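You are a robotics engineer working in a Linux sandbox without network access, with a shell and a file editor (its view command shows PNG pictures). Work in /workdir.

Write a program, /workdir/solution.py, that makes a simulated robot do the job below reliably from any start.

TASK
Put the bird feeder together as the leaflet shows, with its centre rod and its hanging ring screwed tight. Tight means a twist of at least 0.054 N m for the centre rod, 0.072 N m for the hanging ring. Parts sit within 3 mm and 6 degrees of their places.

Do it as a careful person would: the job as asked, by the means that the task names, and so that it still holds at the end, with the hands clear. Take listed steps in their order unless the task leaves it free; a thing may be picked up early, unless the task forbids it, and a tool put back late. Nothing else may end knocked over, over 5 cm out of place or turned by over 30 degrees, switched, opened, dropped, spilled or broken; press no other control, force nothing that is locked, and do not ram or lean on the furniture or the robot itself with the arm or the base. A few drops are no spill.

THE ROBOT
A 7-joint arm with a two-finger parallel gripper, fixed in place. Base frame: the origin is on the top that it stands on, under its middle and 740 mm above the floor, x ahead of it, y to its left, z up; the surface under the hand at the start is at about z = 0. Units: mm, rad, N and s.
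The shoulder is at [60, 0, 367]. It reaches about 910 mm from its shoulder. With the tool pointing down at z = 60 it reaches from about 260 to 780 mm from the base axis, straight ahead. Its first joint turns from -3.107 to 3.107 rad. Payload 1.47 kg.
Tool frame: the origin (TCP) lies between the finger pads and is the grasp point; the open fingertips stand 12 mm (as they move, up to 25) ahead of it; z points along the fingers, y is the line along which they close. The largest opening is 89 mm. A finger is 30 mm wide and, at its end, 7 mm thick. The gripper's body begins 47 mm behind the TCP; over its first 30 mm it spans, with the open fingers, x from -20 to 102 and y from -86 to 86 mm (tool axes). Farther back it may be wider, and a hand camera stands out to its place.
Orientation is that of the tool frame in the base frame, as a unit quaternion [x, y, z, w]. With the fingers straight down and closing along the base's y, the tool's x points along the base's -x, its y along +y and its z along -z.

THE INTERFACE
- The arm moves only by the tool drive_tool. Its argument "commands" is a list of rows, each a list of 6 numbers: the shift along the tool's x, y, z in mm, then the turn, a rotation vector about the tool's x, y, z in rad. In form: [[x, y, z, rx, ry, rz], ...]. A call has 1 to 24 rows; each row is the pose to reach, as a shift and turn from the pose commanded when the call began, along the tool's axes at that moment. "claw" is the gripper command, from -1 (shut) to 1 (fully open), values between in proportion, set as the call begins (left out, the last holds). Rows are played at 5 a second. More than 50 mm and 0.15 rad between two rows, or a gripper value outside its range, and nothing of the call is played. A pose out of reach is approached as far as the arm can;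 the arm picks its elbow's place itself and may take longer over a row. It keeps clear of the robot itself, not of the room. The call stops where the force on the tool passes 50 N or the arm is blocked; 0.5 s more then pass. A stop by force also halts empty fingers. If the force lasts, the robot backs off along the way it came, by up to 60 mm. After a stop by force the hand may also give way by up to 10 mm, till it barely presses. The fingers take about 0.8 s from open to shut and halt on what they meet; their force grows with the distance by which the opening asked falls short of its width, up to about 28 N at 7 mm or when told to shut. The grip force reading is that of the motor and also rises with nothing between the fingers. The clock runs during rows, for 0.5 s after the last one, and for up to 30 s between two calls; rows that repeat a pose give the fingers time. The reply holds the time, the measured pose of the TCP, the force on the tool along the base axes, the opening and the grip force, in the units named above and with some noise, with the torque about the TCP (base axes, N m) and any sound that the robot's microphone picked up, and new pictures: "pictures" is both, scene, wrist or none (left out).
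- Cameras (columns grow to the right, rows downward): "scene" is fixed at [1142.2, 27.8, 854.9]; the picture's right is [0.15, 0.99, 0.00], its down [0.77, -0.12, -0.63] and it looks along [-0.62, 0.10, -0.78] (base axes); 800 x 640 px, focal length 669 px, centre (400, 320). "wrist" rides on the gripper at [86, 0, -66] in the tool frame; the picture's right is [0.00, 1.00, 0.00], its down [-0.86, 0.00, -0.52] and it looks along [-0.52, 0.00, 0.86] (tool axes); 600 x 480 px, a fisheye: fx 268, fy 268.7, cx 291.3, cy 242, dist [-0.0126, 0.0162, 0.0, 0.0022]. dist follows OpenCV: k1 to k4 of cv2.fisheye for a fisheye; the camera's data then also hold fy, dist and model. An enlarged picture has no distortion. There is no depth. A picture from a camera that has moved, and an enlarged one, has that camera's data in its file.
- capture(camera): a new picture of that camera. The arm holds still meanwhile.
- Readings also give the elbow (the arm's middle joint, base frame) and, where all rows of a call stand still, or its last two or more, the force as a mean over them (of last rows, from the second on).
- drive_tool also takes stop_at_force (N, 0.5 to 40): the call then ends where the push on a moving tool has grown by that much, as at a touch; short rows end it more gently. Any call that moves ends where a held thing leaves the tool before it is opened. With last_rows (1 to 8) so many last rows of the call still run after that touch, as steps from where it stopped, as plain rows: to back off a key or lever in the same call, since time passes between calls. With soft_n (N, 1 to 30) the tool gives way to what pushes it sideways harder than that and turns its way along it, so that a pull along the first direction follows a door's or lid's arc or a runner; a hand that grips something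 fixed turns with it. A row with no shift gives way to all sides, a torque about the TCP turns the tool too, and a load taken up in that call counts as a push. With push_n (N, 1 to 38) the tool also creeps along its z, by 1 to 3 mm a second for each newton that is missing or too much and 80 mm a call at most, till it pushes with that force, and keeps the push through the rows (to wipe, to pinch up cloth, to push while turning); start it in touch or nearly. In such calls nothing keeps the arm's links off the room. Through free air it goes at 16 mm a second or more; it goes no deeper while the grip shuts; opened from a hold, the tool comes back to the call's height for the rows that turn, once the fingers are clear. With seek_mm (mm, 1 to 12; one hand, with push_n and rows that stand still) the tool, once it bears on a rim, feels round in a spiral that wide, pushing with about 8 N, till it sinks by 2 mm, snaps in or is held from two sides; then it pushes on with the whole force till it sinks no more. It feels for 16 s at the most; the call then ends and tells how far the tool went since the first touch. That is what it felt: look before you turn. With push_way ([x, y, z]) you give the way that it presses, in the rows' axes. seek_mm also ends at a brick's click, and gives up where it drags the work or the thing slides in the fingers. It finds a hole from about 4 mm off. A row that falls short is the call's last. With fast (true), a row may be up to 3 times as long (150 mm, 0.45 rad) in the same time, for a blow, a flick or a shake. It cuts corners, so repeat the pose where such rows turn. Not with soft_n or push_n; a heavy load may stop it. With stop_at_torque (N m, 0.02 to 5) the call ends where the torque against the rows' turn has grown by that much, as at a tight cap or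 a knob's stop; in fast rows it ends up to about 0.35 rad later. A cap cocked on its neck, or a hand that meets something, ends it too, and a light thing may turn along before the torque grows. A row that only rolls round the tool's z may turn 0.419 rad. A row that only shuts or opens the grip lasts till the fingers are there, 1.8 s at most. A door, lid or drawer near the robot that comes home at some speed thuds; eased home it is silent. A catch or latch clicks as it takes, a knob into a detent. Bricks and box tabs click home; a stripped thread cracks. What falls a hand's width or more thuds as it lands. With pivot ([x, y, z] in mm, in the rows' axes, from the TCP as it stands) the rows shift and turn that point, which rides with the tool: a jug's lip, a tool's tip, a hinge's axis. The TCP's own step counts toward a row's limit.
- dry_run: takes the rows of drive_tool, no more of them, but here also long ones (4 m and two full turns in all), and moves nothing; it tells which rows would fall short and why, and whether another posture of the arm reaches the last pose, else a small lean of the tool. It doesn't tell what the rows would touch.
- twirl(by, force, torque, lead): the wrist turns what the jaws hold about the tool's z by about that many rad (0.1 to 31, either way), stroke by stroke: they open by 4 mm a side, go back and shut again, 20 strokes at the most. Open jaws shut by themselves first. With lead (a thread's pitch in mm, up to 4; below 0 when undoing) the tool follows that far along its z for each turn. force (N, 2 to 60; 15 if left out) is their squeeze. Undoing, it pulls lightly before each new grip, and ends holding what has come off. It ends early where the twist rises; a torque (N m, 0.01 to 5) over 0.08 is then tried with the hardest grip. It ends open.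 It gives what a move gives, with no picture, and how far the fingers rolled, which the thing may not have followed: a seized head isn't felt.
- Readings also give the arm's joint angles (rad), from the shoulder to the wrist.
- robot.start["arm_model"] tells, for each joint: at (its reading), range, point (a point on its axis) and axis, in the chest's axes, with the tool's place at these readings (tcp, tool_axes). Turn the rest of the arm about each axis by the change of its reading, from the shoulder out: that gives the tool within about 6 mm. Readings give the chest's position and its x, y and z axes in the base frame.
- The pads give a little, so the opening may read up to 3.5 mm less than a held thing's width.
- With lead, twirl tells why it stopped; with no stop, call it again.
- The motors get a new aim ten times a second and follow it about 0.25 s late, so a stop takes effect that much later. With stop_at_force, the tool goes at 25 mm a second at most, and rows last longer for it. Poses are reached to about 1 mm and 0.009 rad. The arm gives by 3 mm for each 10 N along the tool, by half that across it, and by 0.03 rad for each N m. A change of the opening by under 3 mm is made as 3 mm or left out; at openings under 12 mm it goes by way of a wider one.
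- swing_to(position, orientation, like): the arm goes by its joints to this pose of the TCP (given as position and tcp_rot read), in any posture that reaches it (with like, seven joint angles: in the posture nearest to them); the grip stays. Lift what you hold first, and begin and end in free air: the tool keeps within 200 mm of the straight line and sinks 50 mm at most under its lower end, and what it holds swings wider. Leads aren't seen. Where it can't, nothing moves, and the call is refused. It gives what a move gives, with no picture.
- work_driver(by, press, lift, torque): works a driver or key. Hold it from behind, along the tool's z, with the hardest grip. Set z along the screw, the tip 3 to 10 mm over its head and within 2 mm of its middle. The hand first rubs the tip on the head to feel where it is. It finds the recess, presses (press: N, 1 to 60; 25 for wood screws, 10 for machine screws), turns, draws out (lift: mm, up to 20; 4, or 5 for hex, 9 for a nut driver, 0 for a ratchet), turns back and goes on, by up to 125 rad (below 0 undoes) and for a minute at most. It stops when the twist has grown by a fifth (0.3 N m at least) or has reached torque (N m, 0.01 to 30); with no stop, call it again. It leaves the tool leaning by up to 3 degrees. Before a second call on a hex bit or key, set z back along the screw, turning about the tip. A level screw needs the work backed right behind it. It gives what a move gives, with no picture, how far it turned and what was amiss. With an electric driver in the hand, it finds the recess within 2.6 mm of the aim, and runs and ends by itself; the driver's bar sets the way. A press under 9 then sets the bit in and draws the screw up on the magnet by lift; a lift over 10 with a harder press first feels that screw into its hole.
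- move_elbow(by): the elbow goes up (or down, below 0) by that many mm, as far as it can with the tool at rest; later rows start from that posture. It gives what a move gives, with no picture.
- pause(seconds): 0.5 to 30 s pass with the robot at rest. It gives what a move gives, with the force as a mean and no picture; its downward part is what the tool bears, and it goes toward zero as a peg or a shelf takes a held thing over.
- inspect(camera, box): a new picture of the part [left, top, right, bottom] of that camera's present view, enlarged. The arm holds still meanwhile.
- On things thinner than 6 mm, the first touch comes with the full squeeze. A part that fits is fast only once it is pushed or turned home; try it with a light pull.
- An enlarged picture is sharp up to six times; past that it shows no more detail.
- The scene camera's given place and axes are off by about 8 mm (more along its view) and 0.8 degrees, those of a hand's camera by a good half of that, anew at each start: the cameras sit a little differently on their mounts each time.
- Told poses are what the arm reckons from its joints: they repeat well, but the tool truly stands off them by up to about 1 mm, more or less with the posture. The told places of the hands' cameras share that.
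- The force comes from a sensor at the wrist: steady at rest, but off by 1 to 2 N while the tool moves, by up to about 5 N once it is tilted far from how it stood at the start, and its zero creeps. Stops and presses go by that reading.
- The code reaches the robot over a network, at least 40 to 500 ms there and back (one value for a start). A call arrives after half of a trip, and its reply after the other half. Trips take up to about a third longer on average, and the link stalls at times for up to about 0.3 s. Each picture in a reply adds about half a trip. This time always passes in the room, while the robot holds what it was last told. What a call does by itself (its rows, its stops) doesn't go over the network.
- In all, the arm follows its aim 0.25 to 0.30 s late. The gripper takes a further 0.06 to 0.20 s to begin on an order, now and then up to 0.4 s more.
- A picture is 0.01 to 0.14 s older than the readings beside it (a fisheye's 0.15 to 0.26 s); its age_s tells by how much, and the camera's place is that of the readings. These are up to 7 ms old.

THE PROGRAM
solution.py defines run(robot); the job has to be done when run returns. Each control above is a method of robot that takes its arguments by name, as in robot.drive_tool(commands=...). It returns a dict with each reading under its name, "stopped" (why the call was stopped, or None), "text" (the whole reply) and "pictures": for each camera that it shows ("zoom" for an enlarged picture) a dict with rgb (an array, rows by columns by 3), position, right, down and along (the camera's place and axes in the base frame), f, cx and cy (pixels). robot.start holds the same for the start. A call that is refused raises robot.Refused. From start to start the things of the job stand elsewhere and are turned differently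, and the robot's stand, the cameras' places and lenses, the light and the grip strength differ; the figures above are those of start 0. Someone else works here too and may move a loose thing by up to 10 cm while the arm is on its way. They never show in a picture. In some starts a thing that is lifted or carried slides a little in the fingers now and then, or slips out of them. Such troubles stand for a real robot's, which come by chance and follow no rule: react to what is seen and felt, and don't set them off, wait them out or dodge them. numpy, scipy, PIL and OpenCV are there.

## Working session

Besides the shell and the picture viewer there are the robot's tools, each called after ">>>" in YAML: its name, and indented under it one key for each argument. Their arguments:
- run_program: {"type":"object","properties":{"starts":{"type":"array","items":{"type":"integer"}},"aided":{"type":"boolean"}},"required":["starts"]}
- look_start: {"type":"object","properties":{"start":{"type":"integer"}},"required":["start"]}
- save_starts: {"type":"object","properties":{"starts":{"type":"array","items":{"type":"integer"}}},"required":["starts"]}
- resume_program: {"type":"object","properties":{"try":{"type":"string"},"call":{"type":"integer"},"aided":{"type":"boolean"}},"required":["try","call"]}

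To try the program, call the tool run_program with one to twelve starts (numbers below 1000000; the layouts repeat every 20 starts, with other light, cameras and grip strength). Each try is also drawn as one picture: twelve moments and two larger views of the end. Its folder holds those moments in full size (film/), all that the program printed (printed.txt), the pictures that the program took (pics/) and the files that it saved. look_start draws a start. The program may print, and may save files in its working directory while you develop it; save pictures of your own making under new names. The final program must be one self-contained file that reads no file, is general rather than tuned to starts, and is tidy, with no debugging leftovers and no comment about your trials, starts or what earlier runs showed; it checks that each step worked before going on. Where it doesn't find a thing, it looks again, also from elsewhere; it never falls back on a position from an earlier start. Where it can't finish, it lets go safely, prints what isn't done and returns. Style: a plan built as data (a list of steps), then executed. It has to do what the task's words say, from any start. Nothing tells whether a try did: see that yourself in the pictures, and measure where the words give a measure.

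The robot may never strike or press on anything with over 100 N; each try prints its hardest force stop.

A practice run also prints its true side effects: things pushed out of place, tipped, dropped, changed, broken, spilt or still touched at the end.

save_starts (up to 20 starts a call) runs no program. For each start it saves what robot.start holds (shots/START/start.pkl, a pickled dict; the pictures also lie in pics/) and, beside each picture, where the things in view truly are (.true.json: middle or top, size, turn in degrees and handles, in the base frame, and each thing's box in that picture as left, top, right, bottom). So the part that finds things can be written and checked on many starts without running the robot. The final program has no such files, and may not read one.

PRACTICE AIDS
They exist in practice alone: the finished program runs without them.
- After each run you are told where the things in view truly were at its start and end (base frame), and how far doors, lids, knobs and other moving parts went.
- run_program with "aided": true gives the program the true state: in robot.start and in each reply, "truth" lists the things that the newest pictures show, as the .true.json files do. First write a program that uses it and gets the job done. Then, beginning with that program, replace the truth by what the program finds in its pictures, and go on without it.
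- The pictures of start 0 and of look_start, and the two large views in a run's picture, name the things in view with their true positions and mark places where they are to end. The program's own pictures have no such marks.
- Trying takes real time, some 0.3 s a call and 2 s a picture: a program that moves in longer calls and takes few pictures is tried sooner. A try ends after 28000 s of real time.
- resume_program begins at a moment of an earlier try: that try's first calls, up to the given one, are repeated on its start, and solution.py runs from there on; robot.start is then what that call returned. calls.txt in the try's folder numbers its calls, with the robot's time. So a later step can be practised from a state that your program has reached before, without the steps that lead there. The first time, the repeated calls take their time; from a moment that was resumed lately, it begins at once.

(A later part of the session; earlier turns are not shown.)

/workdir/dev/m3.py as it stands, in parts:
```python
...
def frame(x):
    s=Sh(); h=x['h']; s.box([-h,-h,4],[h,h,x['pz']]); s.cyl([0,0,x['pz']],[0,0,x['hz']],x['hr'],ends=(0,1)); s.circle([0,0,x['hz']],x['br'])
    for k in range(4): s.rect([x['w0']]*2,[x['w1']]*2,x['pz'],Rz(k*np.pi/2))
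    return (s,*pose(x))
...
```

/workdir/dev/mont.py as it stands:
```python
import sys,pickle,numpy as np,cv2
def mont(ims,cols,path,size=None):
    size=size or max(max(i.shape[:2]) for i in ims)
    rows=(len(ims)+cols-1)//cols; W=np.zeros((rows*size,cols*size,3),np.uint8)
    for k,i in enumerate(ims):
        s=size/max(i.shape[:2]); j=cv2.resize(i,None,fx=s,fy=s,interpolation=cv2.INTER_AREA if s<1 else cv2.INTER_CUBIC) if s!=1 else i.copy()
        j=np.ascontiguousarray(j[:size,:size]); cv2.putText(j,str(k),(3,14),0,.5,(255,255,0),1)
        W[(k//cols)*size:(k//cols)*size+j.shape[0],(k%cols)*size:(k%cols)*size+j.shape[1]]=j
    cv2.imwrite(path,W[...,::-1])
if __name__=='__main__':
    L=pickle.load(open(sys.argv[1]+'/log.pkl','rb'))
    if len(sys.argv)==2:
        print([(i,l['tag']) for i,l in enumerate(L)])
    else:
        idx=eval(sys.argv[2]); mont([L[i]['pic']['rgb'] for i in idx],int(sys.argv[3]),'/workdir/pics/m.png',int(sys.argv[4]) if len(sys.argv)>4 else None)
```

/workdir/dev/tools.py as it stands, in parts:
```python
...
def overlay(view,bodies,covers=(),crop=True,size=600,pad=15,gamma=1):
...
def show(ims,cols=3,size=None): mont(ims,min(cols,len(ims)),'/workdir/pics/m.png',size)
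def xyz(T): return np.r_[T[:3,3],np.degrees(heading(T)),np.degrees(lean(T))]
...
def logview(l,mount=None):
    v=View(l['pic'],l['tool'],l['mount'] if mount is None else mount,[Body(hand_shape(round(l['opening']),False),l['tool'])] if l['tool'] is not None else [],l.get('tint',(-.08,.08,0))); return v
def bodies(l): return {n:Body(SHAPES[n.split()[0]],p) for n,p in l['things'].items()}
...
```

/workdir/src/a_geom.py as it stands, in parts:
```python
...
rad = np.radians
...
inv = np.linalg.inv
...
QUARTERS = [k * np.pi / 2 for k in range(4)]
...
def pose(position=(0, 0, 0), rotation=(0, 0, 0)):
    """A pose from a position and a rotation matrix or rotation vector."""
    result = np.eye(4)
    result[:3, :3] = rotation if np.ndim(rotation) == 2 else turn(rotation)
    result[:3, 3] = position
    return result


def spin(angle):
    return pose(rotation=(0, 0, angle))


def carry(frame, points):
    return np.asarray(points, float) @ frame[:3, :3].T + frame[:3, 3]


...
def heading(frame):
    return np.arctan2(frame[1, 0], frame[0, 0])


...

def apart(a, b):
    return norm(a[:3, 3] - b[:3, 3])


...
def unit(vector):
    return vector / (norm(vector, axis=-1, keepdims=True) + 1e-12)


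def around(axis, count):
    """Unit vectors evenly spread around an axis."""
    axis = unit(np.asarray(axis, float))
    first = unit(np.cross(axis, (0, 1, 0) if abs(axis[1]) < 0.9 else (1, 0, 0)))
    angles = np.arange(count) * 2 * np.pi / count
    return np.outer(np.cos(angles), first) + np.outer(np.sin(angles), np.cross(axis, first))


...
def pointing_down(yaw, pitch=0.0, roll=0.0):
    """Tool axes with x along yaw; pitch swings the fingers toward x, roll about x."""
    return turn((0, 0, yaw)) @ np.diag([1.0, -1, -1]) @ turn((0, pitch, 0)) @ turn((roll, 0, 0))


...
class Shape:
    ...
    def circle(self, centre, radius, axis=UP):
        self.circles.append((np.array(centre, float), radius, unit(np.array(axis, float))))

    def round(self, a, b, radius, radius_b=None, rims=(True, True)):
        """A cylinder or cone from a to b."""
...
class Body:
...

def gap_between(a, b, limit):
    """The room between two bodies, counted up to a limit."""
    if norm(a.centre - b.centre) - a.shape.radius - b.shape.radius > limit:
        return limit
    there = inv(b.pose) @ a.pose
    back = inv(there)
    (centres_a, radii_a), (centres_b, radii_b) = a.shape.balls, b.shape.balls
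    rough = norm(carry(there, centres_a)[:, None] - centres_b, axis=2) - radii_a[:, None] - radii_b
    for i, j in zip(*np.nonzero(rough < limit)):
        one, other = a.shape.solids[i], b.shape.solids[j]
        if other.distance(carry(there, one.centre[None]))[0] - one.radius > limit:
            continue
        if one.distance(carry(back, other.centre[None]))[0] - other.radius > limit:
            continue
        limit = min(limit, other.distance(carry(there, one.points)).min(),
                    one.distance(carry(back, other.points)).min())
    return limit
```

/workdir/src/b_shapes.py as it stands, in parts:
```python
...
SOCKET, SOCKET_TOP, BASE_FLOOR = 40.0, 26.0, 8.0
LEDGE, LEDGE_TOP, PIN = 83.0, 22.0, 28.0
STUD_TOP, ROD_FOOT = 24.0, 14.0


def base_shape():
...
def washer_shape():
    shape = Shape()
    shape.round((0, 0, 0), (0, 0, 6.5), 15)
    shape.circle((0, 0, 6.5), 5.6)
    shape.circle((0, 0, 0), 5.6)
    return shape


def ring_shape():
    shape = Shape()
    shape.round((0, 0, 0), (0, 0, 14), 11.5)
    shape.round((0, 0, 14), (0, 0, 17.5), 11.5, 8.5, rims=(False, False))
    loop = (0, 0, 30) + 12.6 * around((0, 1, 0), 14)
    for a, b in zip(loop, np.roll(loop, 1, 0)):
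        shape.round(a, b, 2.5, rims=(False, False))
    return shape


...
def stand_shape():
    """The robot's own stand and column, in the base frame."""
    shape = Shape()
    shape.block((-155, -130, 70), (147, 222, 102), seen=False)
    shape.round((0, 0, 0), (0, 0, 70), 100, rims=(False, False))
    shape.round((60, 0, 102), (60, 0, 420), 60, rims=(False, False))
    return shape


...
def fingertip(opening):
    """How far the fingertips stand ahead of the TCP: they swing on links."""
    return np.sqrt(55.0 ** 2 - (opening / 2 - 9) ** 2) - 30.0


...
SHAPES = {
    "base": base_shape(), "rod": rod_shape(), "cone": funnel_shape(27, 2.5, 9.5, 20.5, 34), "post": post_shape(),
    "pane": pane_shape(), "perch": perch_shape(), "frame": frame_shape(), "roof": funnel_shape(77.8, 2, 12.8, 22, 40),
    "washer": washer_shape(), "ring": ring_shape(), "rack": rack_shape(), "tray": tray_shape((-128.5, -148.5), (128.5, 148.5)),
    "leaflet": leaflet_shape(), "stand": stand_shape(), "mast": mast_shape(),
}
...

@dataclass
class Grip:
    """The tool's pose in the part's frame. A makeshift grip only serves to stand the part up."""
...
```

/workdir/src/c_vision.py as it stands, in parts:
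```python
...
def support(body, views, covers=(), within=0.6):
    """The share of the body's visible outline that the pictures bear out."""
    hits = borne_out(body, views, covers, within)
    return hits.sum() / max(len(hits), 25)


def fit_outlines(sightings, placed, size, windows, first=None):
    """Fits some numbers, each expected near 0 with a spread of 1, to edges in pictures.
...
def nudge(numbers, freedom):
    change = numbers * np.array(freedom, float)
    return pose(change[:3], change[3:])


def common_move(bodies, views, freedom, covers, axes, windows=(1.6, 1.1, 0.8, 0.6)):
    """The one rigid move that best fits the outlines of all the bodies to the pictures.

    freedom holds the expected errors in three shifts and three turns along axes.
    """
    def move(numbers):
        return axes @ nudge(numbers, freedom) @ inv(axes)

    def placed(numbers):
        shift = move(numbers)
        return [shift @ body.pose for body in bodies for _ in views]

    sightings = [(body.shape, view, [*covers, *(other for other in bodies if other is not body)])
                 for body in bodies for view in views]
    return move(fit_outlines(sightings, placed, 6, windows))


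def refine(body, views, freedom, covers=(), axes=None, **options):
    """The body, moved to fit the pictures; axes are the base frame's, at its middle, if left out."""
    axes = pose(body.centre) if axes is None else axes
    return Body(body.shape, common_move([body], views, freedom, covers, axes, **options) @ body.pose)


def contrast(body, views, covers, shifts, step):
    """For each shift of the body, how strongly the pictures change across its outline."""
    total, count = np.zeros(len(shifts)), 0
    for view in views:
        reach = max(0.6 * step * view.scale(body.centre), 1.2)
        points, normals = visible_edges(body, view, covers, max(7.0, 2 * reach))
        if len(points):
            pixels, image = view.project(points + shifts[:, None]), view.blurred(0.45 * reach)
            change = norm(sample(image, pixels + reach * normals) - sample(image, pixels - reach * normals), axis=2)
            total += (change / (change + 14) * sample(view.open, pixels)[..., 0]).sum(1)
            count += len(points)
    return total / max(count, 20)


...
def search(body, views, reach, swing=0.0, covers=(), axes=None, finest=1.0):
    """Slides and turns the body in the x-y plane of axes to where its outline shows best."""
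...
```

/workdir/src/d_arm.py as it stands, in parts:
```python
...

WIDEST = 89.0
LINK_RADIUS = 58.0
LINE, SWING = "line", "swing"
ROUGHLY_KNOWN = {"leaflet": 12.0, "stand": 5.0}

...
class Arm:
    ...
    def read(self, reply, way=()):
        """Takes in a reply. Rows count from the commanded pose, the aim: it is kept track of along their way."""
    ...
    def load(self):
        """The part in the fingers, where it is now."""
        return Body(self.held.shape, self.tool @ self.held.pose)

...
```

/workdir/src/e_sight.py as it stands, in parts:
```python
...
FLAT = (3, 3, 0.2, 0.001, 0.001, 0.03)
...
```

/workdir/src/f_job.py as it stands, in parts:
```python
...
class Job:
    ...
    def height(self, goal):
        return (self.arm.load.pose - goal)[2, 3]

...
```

View /workdir/pics/m.png

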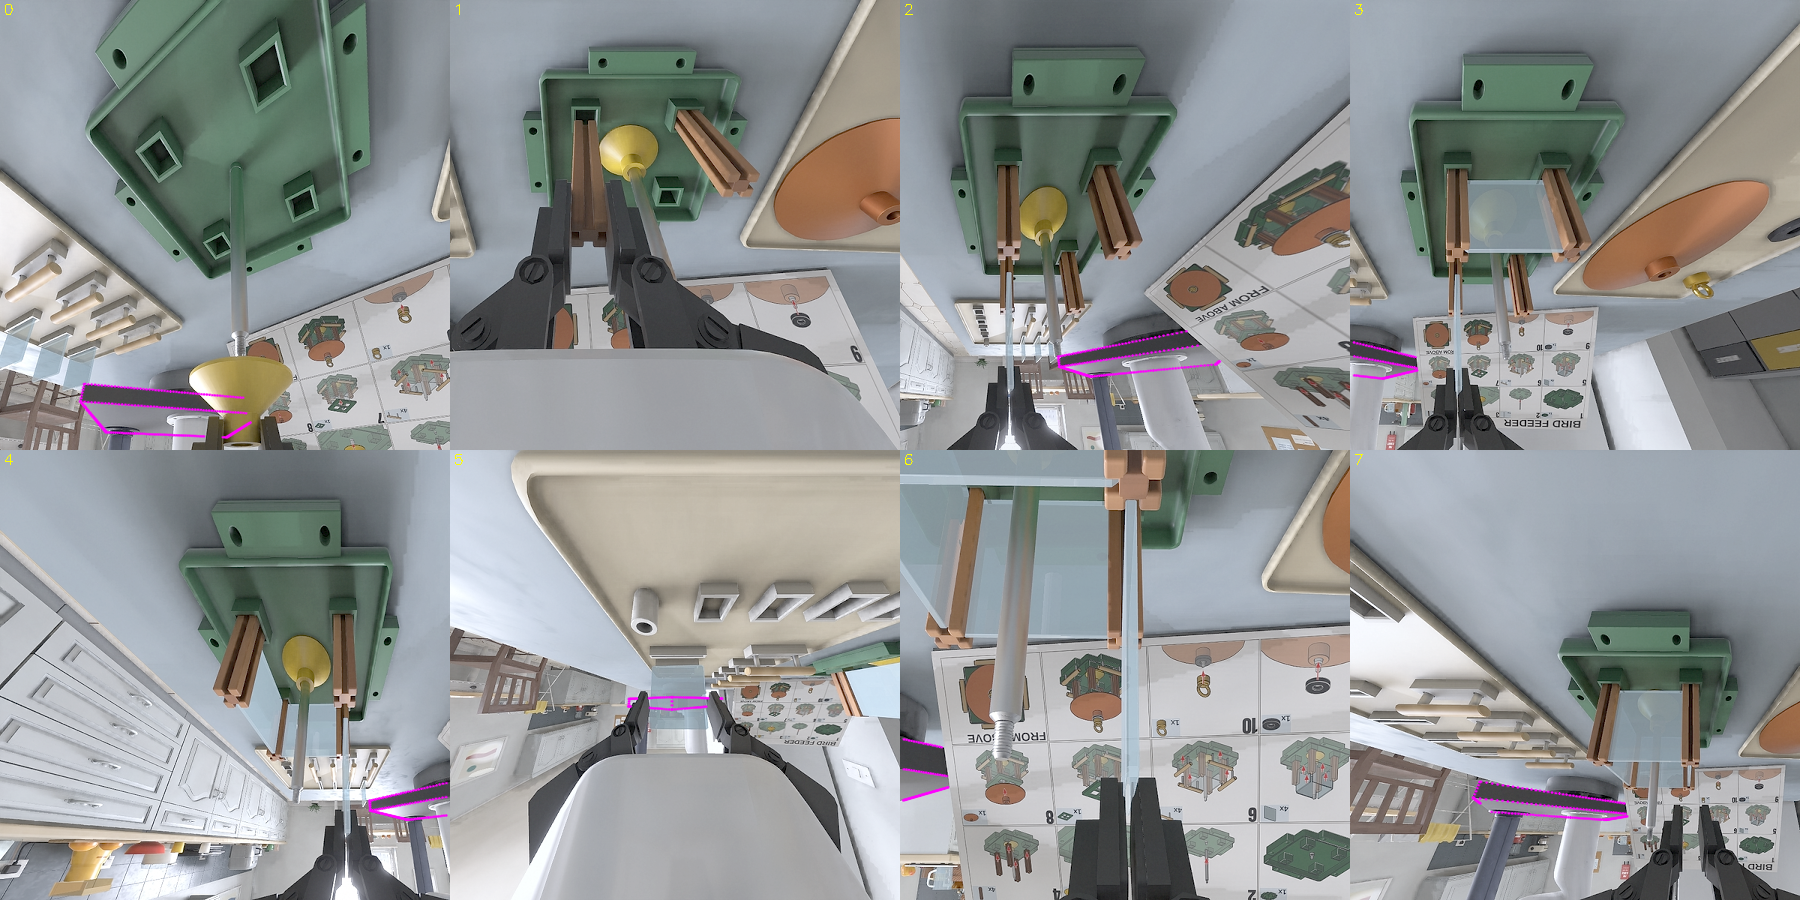

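```bash
cd /workdir; cp -r src src_v1; python3 - <<'E'
p='src/a_geom.py'; s=open(p).read()
s=s.replace('''def apart(a, b):''','''def level(frame, height=0.0):
    """The frame set upright at a height."""
    return pose((*frame[:2, 3], height), (0, 0, heading(frame)))


def apart(a, b):''')
s=s.replace('''def gap_between(''','''class Group(Shape):
    """Several bodies that are looked for as one, in the frame of the first."""

    def __init__(self, bodies):
        super().__init__()
        self.members = [Body(body.shape, inv(bodies[0].pose) @ body.pose) for body in bodies]
        self.vertices = np.vstack([member.vertices for member in self.members])

    def outline(self, eye, step):
        lines = [(member.pose, *member.shape.outline(carry(inv(member.pose), eye), step)) for member in self.members]
        return (np.vstack([carry(at, points) for at, points, _ in lines]),
                np.vstack([ways @ at[:3, :3].T for at, _, ways in lines]))

    def hides(self, points, eye):
        return np.any([member.hides(points, eye) for member in self.members if not member.shape.clear], 0)


def gap_between(''')
open(p,'w').write(s)

p='src/b_shapes.py'; s=open(p).read()
s=s.replace('''    shape.round((0, 0, 0), (0, 0, 6.5), 15)
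    shape.circle((0, 0, 6.5), 5.6)
    shape.circle((0, 0, 0), 5.6)''','''    shape.round((0, 0, 0), (0, 0, 7), 15.45)
    shape.circle((0, 0, 7), 6.3)''')
s=s.replace('''    shape.round((0, 0, 0), (0, 0, 14), 11.5)
    shape.round((0, 0, 14), (0, 0, 17.5), 11.5, 8.5, rims=(False, False))
    loop = (0, 0, 30) + 12.6 * around((0, 1, 0), 14)
    for a, b in zip(loop, np.roll(loop, 1, 0)):
        shape.round(a, b, 2.5, rims=(False, False))''','''    shape.round((0, 0, 0), (0, 0, 13), 11.9)
    shape.round((0, 0, 13), (0, 0, 16), 11.9, 8.8, rims=(False, True))
    loop = (0, 0, 28) + 13.1 * around((0, 1, 0), 14)
    for a, b in zip(loop, np.roll(loop, 1, 0)):
        shape.round(a, b, 2.8, rims=(False, False))''')
s=s.replace("(-155, -130, 70), (147, 222, 102)","(-155, -131, 68), (137.5, 217, 101.5)").replace("(0, 0, 70), 100, rims","(0, 0, 68), 113, rims")
a=s.index("@dataclass\nclass Grip:")
s=s[:a]+'''@dataclass(eq=False)
class Grip:
    """The tool's pose in the part's frame, and the part's width between the pads."""
    tool: np.ndarray
    width: float
    cost: float = 0.0

    @property
    def opening(self):
        return min(self.width + 10, WIDEST)


def grips(point, width, yaws=(0,), pitches=(0,), rolls=(0,), pad=(0, 6), aside=0.0, cost=0.0):
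    """Grips that put a point of the part on a point of the pads; angles in degrees.

    pad tells how far that point lies toward the pads' low corner, and behind their tips.
    aside moves the grip toward the side that the hand leans to.
    """
    made = []
    for yaw, pitch, roll in itertools.product(yaws, pitches, rolls):
        axes = pointing_down(*rad([yaw, pitch, roll]))
        place = np.array(point) - axes @ (-pad[0] * np.sign(pitch), 0, fingertip(width) - pad[1])
        tool = pose(place - aside * unit(axes[:, 2] * (1, 1, 0)), axes)
        made.append(Grip(tool, width, cost + (abs(pitch) + abs(roll)) / 30 + 0.1 * (pitch < 0)))
    return made


def either(*angles):
    return [sign * angle for angle in angles for sign in (1, -1)]


@dataclass
class Kind:
    """How a kind of part is handled: the turns that leave it the same, its tilts at rest, its grips.

    The first grip of a part that is screwed lies along its axis.
    """
    turns: list
    tilts: tuple
    grips: list


ANY_TURN = list(np.arange(24) * np.pi / 12)
LEANING = either(15, 25, 33, 40, 48)
KINDS = {
    "rod": Kind(ANY_TURN, (0, 90), [
        *grips((0, 0, 135), 10, pad=(0, 12)),
        *grips((0, 0, 132), 10, pitches=LEANING, pad=(0, 11)),
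        *grips((0, 0, 105), 10, pitches=either(45, 60), pad=(-11, 4)),
        *grips((0, 0, 80), 10, pitches=either(90), pad=(0, 3.5))]),
    "cone": Kind(ANY_TURN, (0, 119), [
        *grips((0, 0, 28), 19, pitches=(0, *either(15, 28, 38, 44, 52, 58)), pad=(7.5, 4)),
        *grips((0, 0, 28), 19, pitches=either(75, 90), pad=(8.5, 4))]),
    "post": Kind(QUARTERS, (0, 90), [
        *grips((0, 0, 90), 15.8, pad=(0, 10)),
        *grips((0, 0, 88), 15.8, pitches=LEANING, pad=(6, 8)),
        *grips((0, 0, 72), 15.8, pitches=either(40, 50, 60), pad=(-11, 6)),
        *grips((0, 0, 50), 15.8, pitches=either(90), pad=(0, 5))]),
    "pane": Kind([0, np.pi], (0, 90), [
        *grips((0, 0, 72), 3, pitches=either(33, 40, 48), pad=(4, 7)),
        *grips((0, 0, 73), 3, pitches=either(20, 26, 33), pad=(4, 7), aside=10, cost=0.5),
        *grips((0, 0, 58), 71, yaws=(90,), pitches=either(45, 55), pad=(-13.7, 2)),
        *grips((0, 0, 40), 71, yaws=(90,), pitches=either(90), pad=(0, 0.6))]),
    "perch": Kind([0, np.pi], (0, 85), [
        *grips((0, 0, 36), 12, pitches=(0, *either(15, 30)), rolls=(0, *either(14, 20, 26)), pad=(6, 8)),
        *grips((PIN, 0, 21.5), 6, yaws=either(90), pitches=either(45, 55), pad=(-12.2, 3.3)),
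        *grips((0, 0, 36), 12, rolls=either(85), pad=(0, 4.5))]),
    "frame": Kind(QUARTERS, (0,), grips((0, 0, 18), 21.4, yaws=range(0, 90, 15), pitches=(0, *LEANING), pad=(10.5, 4.2))),
    "roof": Kind(ANY_TURN, (0,), grips((0, 0, 31), 25.6, pitches=(0, *LEANING), pad=(8, 5))),
    "washer": Kind(ANY_TURN, (0,), grips((0, 0, 4.5), 30, pitches=(0, *LEANING), pad=(12.5, 2.6))),
    "ring": Kind([0, np.pi], (0, 108), [
        *grips((0, 0, 30), 5.6, pad=(0, 11)),
        *grips((0, 0, 31), 5.6, pitches=LEANING, pad=(4, 8)),
        *grips((0, 0, 8), 23.8, yaws=either(0, 15), pitches=(0, *LEANING), pad=(10, 4), cost=1),
        *grips((0, 0, 7), 23.8, yaws=(90,), pitches=either(50, 60), pad=(6, 4), cost=1),
        *grips((0, 0, 7), 23.8, yaws=(90,), pitches=either(100), pad=(0, 7))]),
}


@dataclass
class Step:
    """A part goes to its seat in the base's frame, down through a mouth at that height.

    The last mm of the way, as many as thread says, are screwed, until the twist is reached.
    """
    name: str
    seat: np.ndarray
    mouth: float
    thread: float = 0.0
    twist: float = 0.0


def on_each_side(kind, seat, mouth):
    return [Step(f"{kind} {k + 1}", spin(side) @ seat, mouth) for k, side in enumerate(QUARTERS)]


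ROD_TOP = ROD_FOOT + 160
PLAN = [
    Step("rod 1", pose((0, 0, ROD_FOOT)), STUD_TOP, thread=4, twist=0.09),
    Step("cone", pose((0, 0, BASE_FLOOR)), ROD_TOP),
    *on_each_side("post", pose((SOCKET, SOCKET, BASE_FLOOR)), SOCKET_TOP),
    *on_each_side("pane", pose((0, SOCKET, SOCKET_TOP)), BASE_FLOOR + 100),
    *on_each_side("perch", pose((0, LEDGE, 8)), LEDGE_TOP),
    Step("frame", pose((0, 0, 101)), ROD_TOP),
    Step("roof", pose((0, 0, 116)), ROD_TOP),
    Step("washer", pose((0, 0, 156)), ROD_TOP),
    Step("ring", pose((0, 0, 163)), ROD_TOP, thread=7, twist=0.13),
]
'''
s=s.replace("STUD_TOP, ROD_FOOT = 24.0, 14.0\n","STUD_TOP, ROD_FOOT = 24.0, 14.0\nWIDEST = 89.0\n")
open(p,'w').write(s)

p='src/c_vision.py'; s=open(p).read()
a=s.index("def common_move("); b=s.index("def contrast(")
s=s[:a]+'''def refine(body, views, freedom, covers=(), axes=None, windows=(1.6, 1.1, 0.8, 0.6)):
    """The body, moved to fit the pictures.

    freedom holds the expected errors in three shifts and three turns along axes;
    these are the base frame's, at the body's middle, if left out.
    """
    axes = pose(body.centre) if axes is None else axes

    def placed(numbers):
        return [axes @ nudge(numbers, freedom) @ inv(axes) @ body.pose] * len(views)

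    numbers = fit_outlines([(body.shape, view, covers) for view in views], placed, 6, windows)
    return Body(body.shape, placed(numbers)[0])


def refit(body, views, freedom, covers, reach, swing, axes=None):
    """The body fitted where it is, or after a search if that fits clearly better; and its support."""
    tries = [refine(start, views, freedom, covers, axes)
             for start in (body, search(body, views, reach, swing, covers, axes, 0.7))]
    near, far = (support(tried, views, covers) for tried in tries)
    return (tries[1], far) if far > near + 0.05 else (tries[0], near)


'''+s[b:]
open(p,'w').write(s)
p='src/d_arm.py'; s=open(p).read()
s=s.replace("WIDEST = 89.0\n","").replace('"stand": 5.0','"stand": 1.5')
open(p,'w').write(s)
E
cd dev; cat > t9.py <<'E'
from tools import *
L=load('015_start0'); S=load('011_start0'); W=load('014_start0'); ims=[]
def sh(l,kind,P,gamma=.7):
    v=logview(l); b=Body(SHAPES[kind],P); b=refine(search(b,[v],3,.1),[v],FLAT); print(kind,xyz(b.pose),support(b,[v])); ims.append(overlay(v,[b],gamma=gamma,size=450))
sh(L['views'][2],'ring',pose((696.2,-273,4),(0,0,rad(133))))
sh(L['views'][5],'ring',pose((503,44,163),(0,0,rad(26))))
for i in (7,8): sh(S['views'][i],'ring',pose((696.2,-273,4),(0,0,rad(133))))
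sh(W['views'][31],'washer',pose((755.7,-217.5,4)),.45); sh(W['views'][34],'washer',pose((503,44,156)),.45)
sh(W['views'][31-5],'roof',pose((640,-154,4))); sh(S['views'][13],'cone',pose((729,-31,4)))
show(ims,4)
E
timeout 100 python3 t9.py
```

```text
ring [ 695.17 -273.09    4.09  133.1     0.  ] 1.0
ring [502.86  44.36 163.11  26.09   0.  ] 0.967039
ring [ 693.2  -276.      4.    126.11    0.  ] 0.0
ring [ 695.84 -272.75    3.96  137.85    0.02] 0.68333334
washer [ 755.54 -217.69    4.      0.      0.01] 0.9450629
washer [502.92  43.66 155.96  -5.42   0.01] 0.9218107
roof [ 639.83 -154.33    4.21    1.53    0.03] 0.85276073
cone [729.13 -30.72   3.99  -5.4    0.01] 0.9828383
```

View /workdir/pics/m.png

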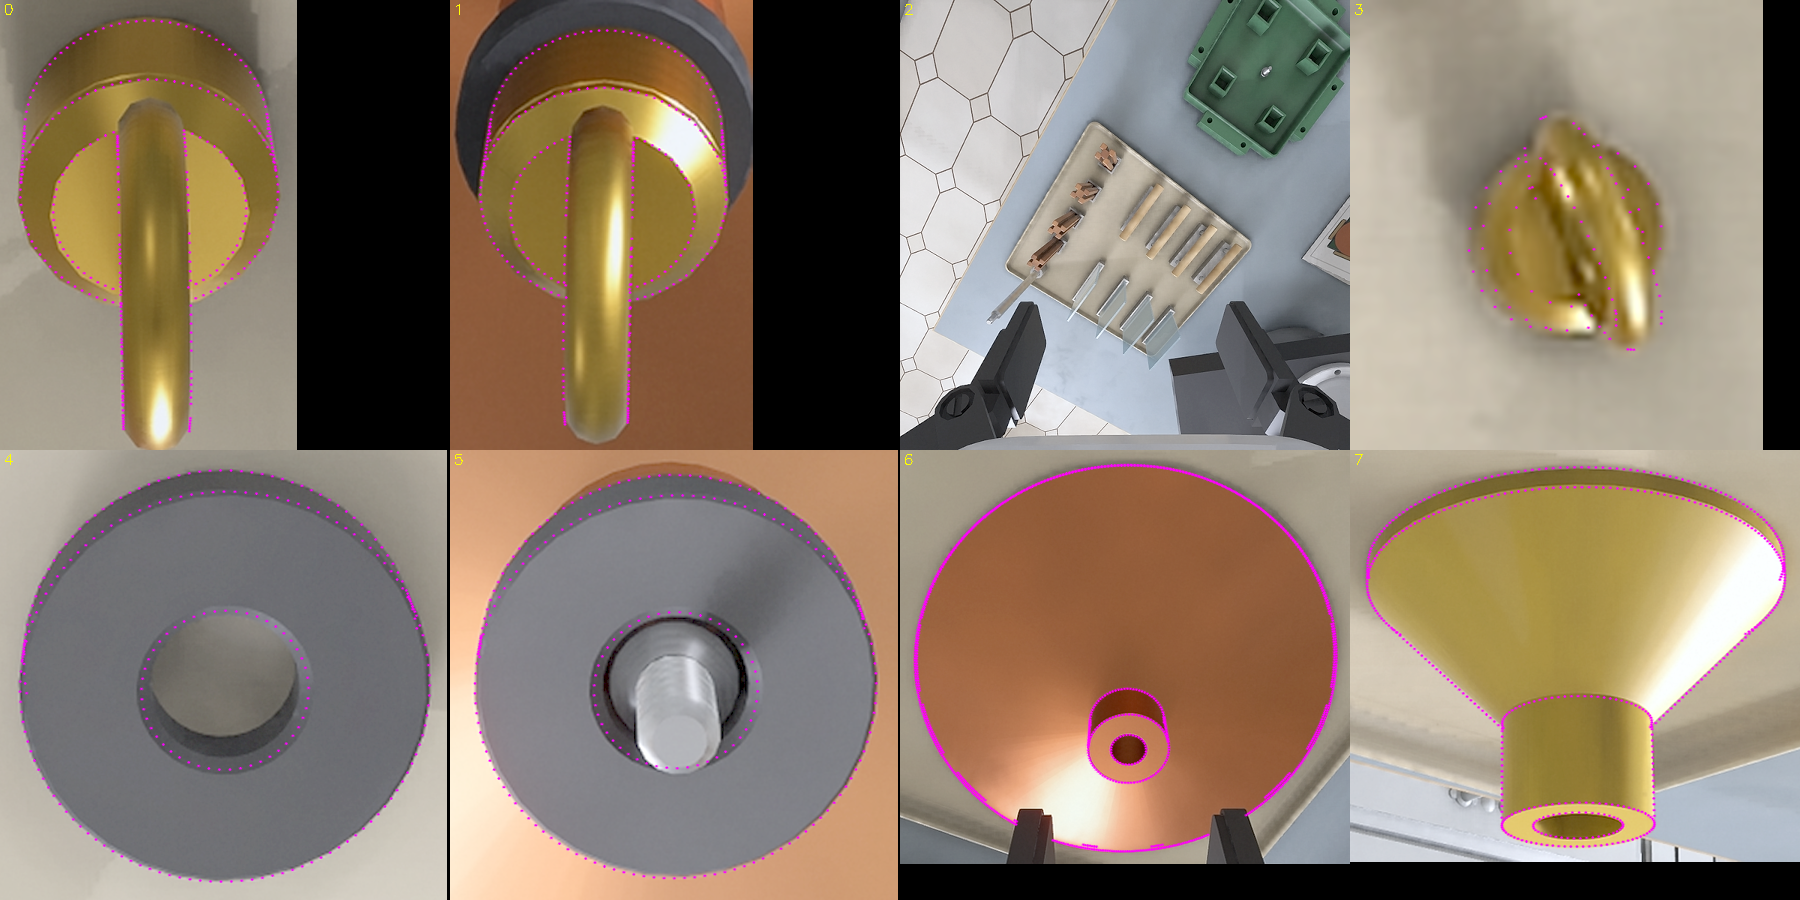

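```bash
cd /workdir; ls; wc -l src/*.py dev/*.py
```

```text
b
build.sh
dev
pics
runs
shots
solution.py
src
src_v1
start0
   286 src/a_geom.py
   311 src/b_shapes.py
   314 src/c_vision.py
   249 src/d_arm.py
   212 src/e_sight.py
   246 src/f_job.py
     6 src/z_run.py
    57 dev/cal1.py
    28 dev/e1.py
    29 dev/e2.py
    18 dev/e3.py
    13 dev/e4.py
    14 dev/e5.py
    44 dev/hook.py
    85 dev/lib0.py
    16 dev/m1.py
    24 dev/m2.py
    33 dev/m3.py
    12 dev/m4.py
    14 dev/m5.py
    92 dev/meas.py
    15 dev/mont.py
     9 dev/t1.py
    34 dev/t2.py
     6 dev/t3.py
    16 dev/t4.py
    33 dev/t5.py
    20 dev/t6.py
    24 dev/t7.py
    13 dev/t8.py
    10 dev/t9.py
    37 dev/tools.py
    14 dev/v.py
    20 dev/x1.py
    21 dev/x2.py
  2375 total
```

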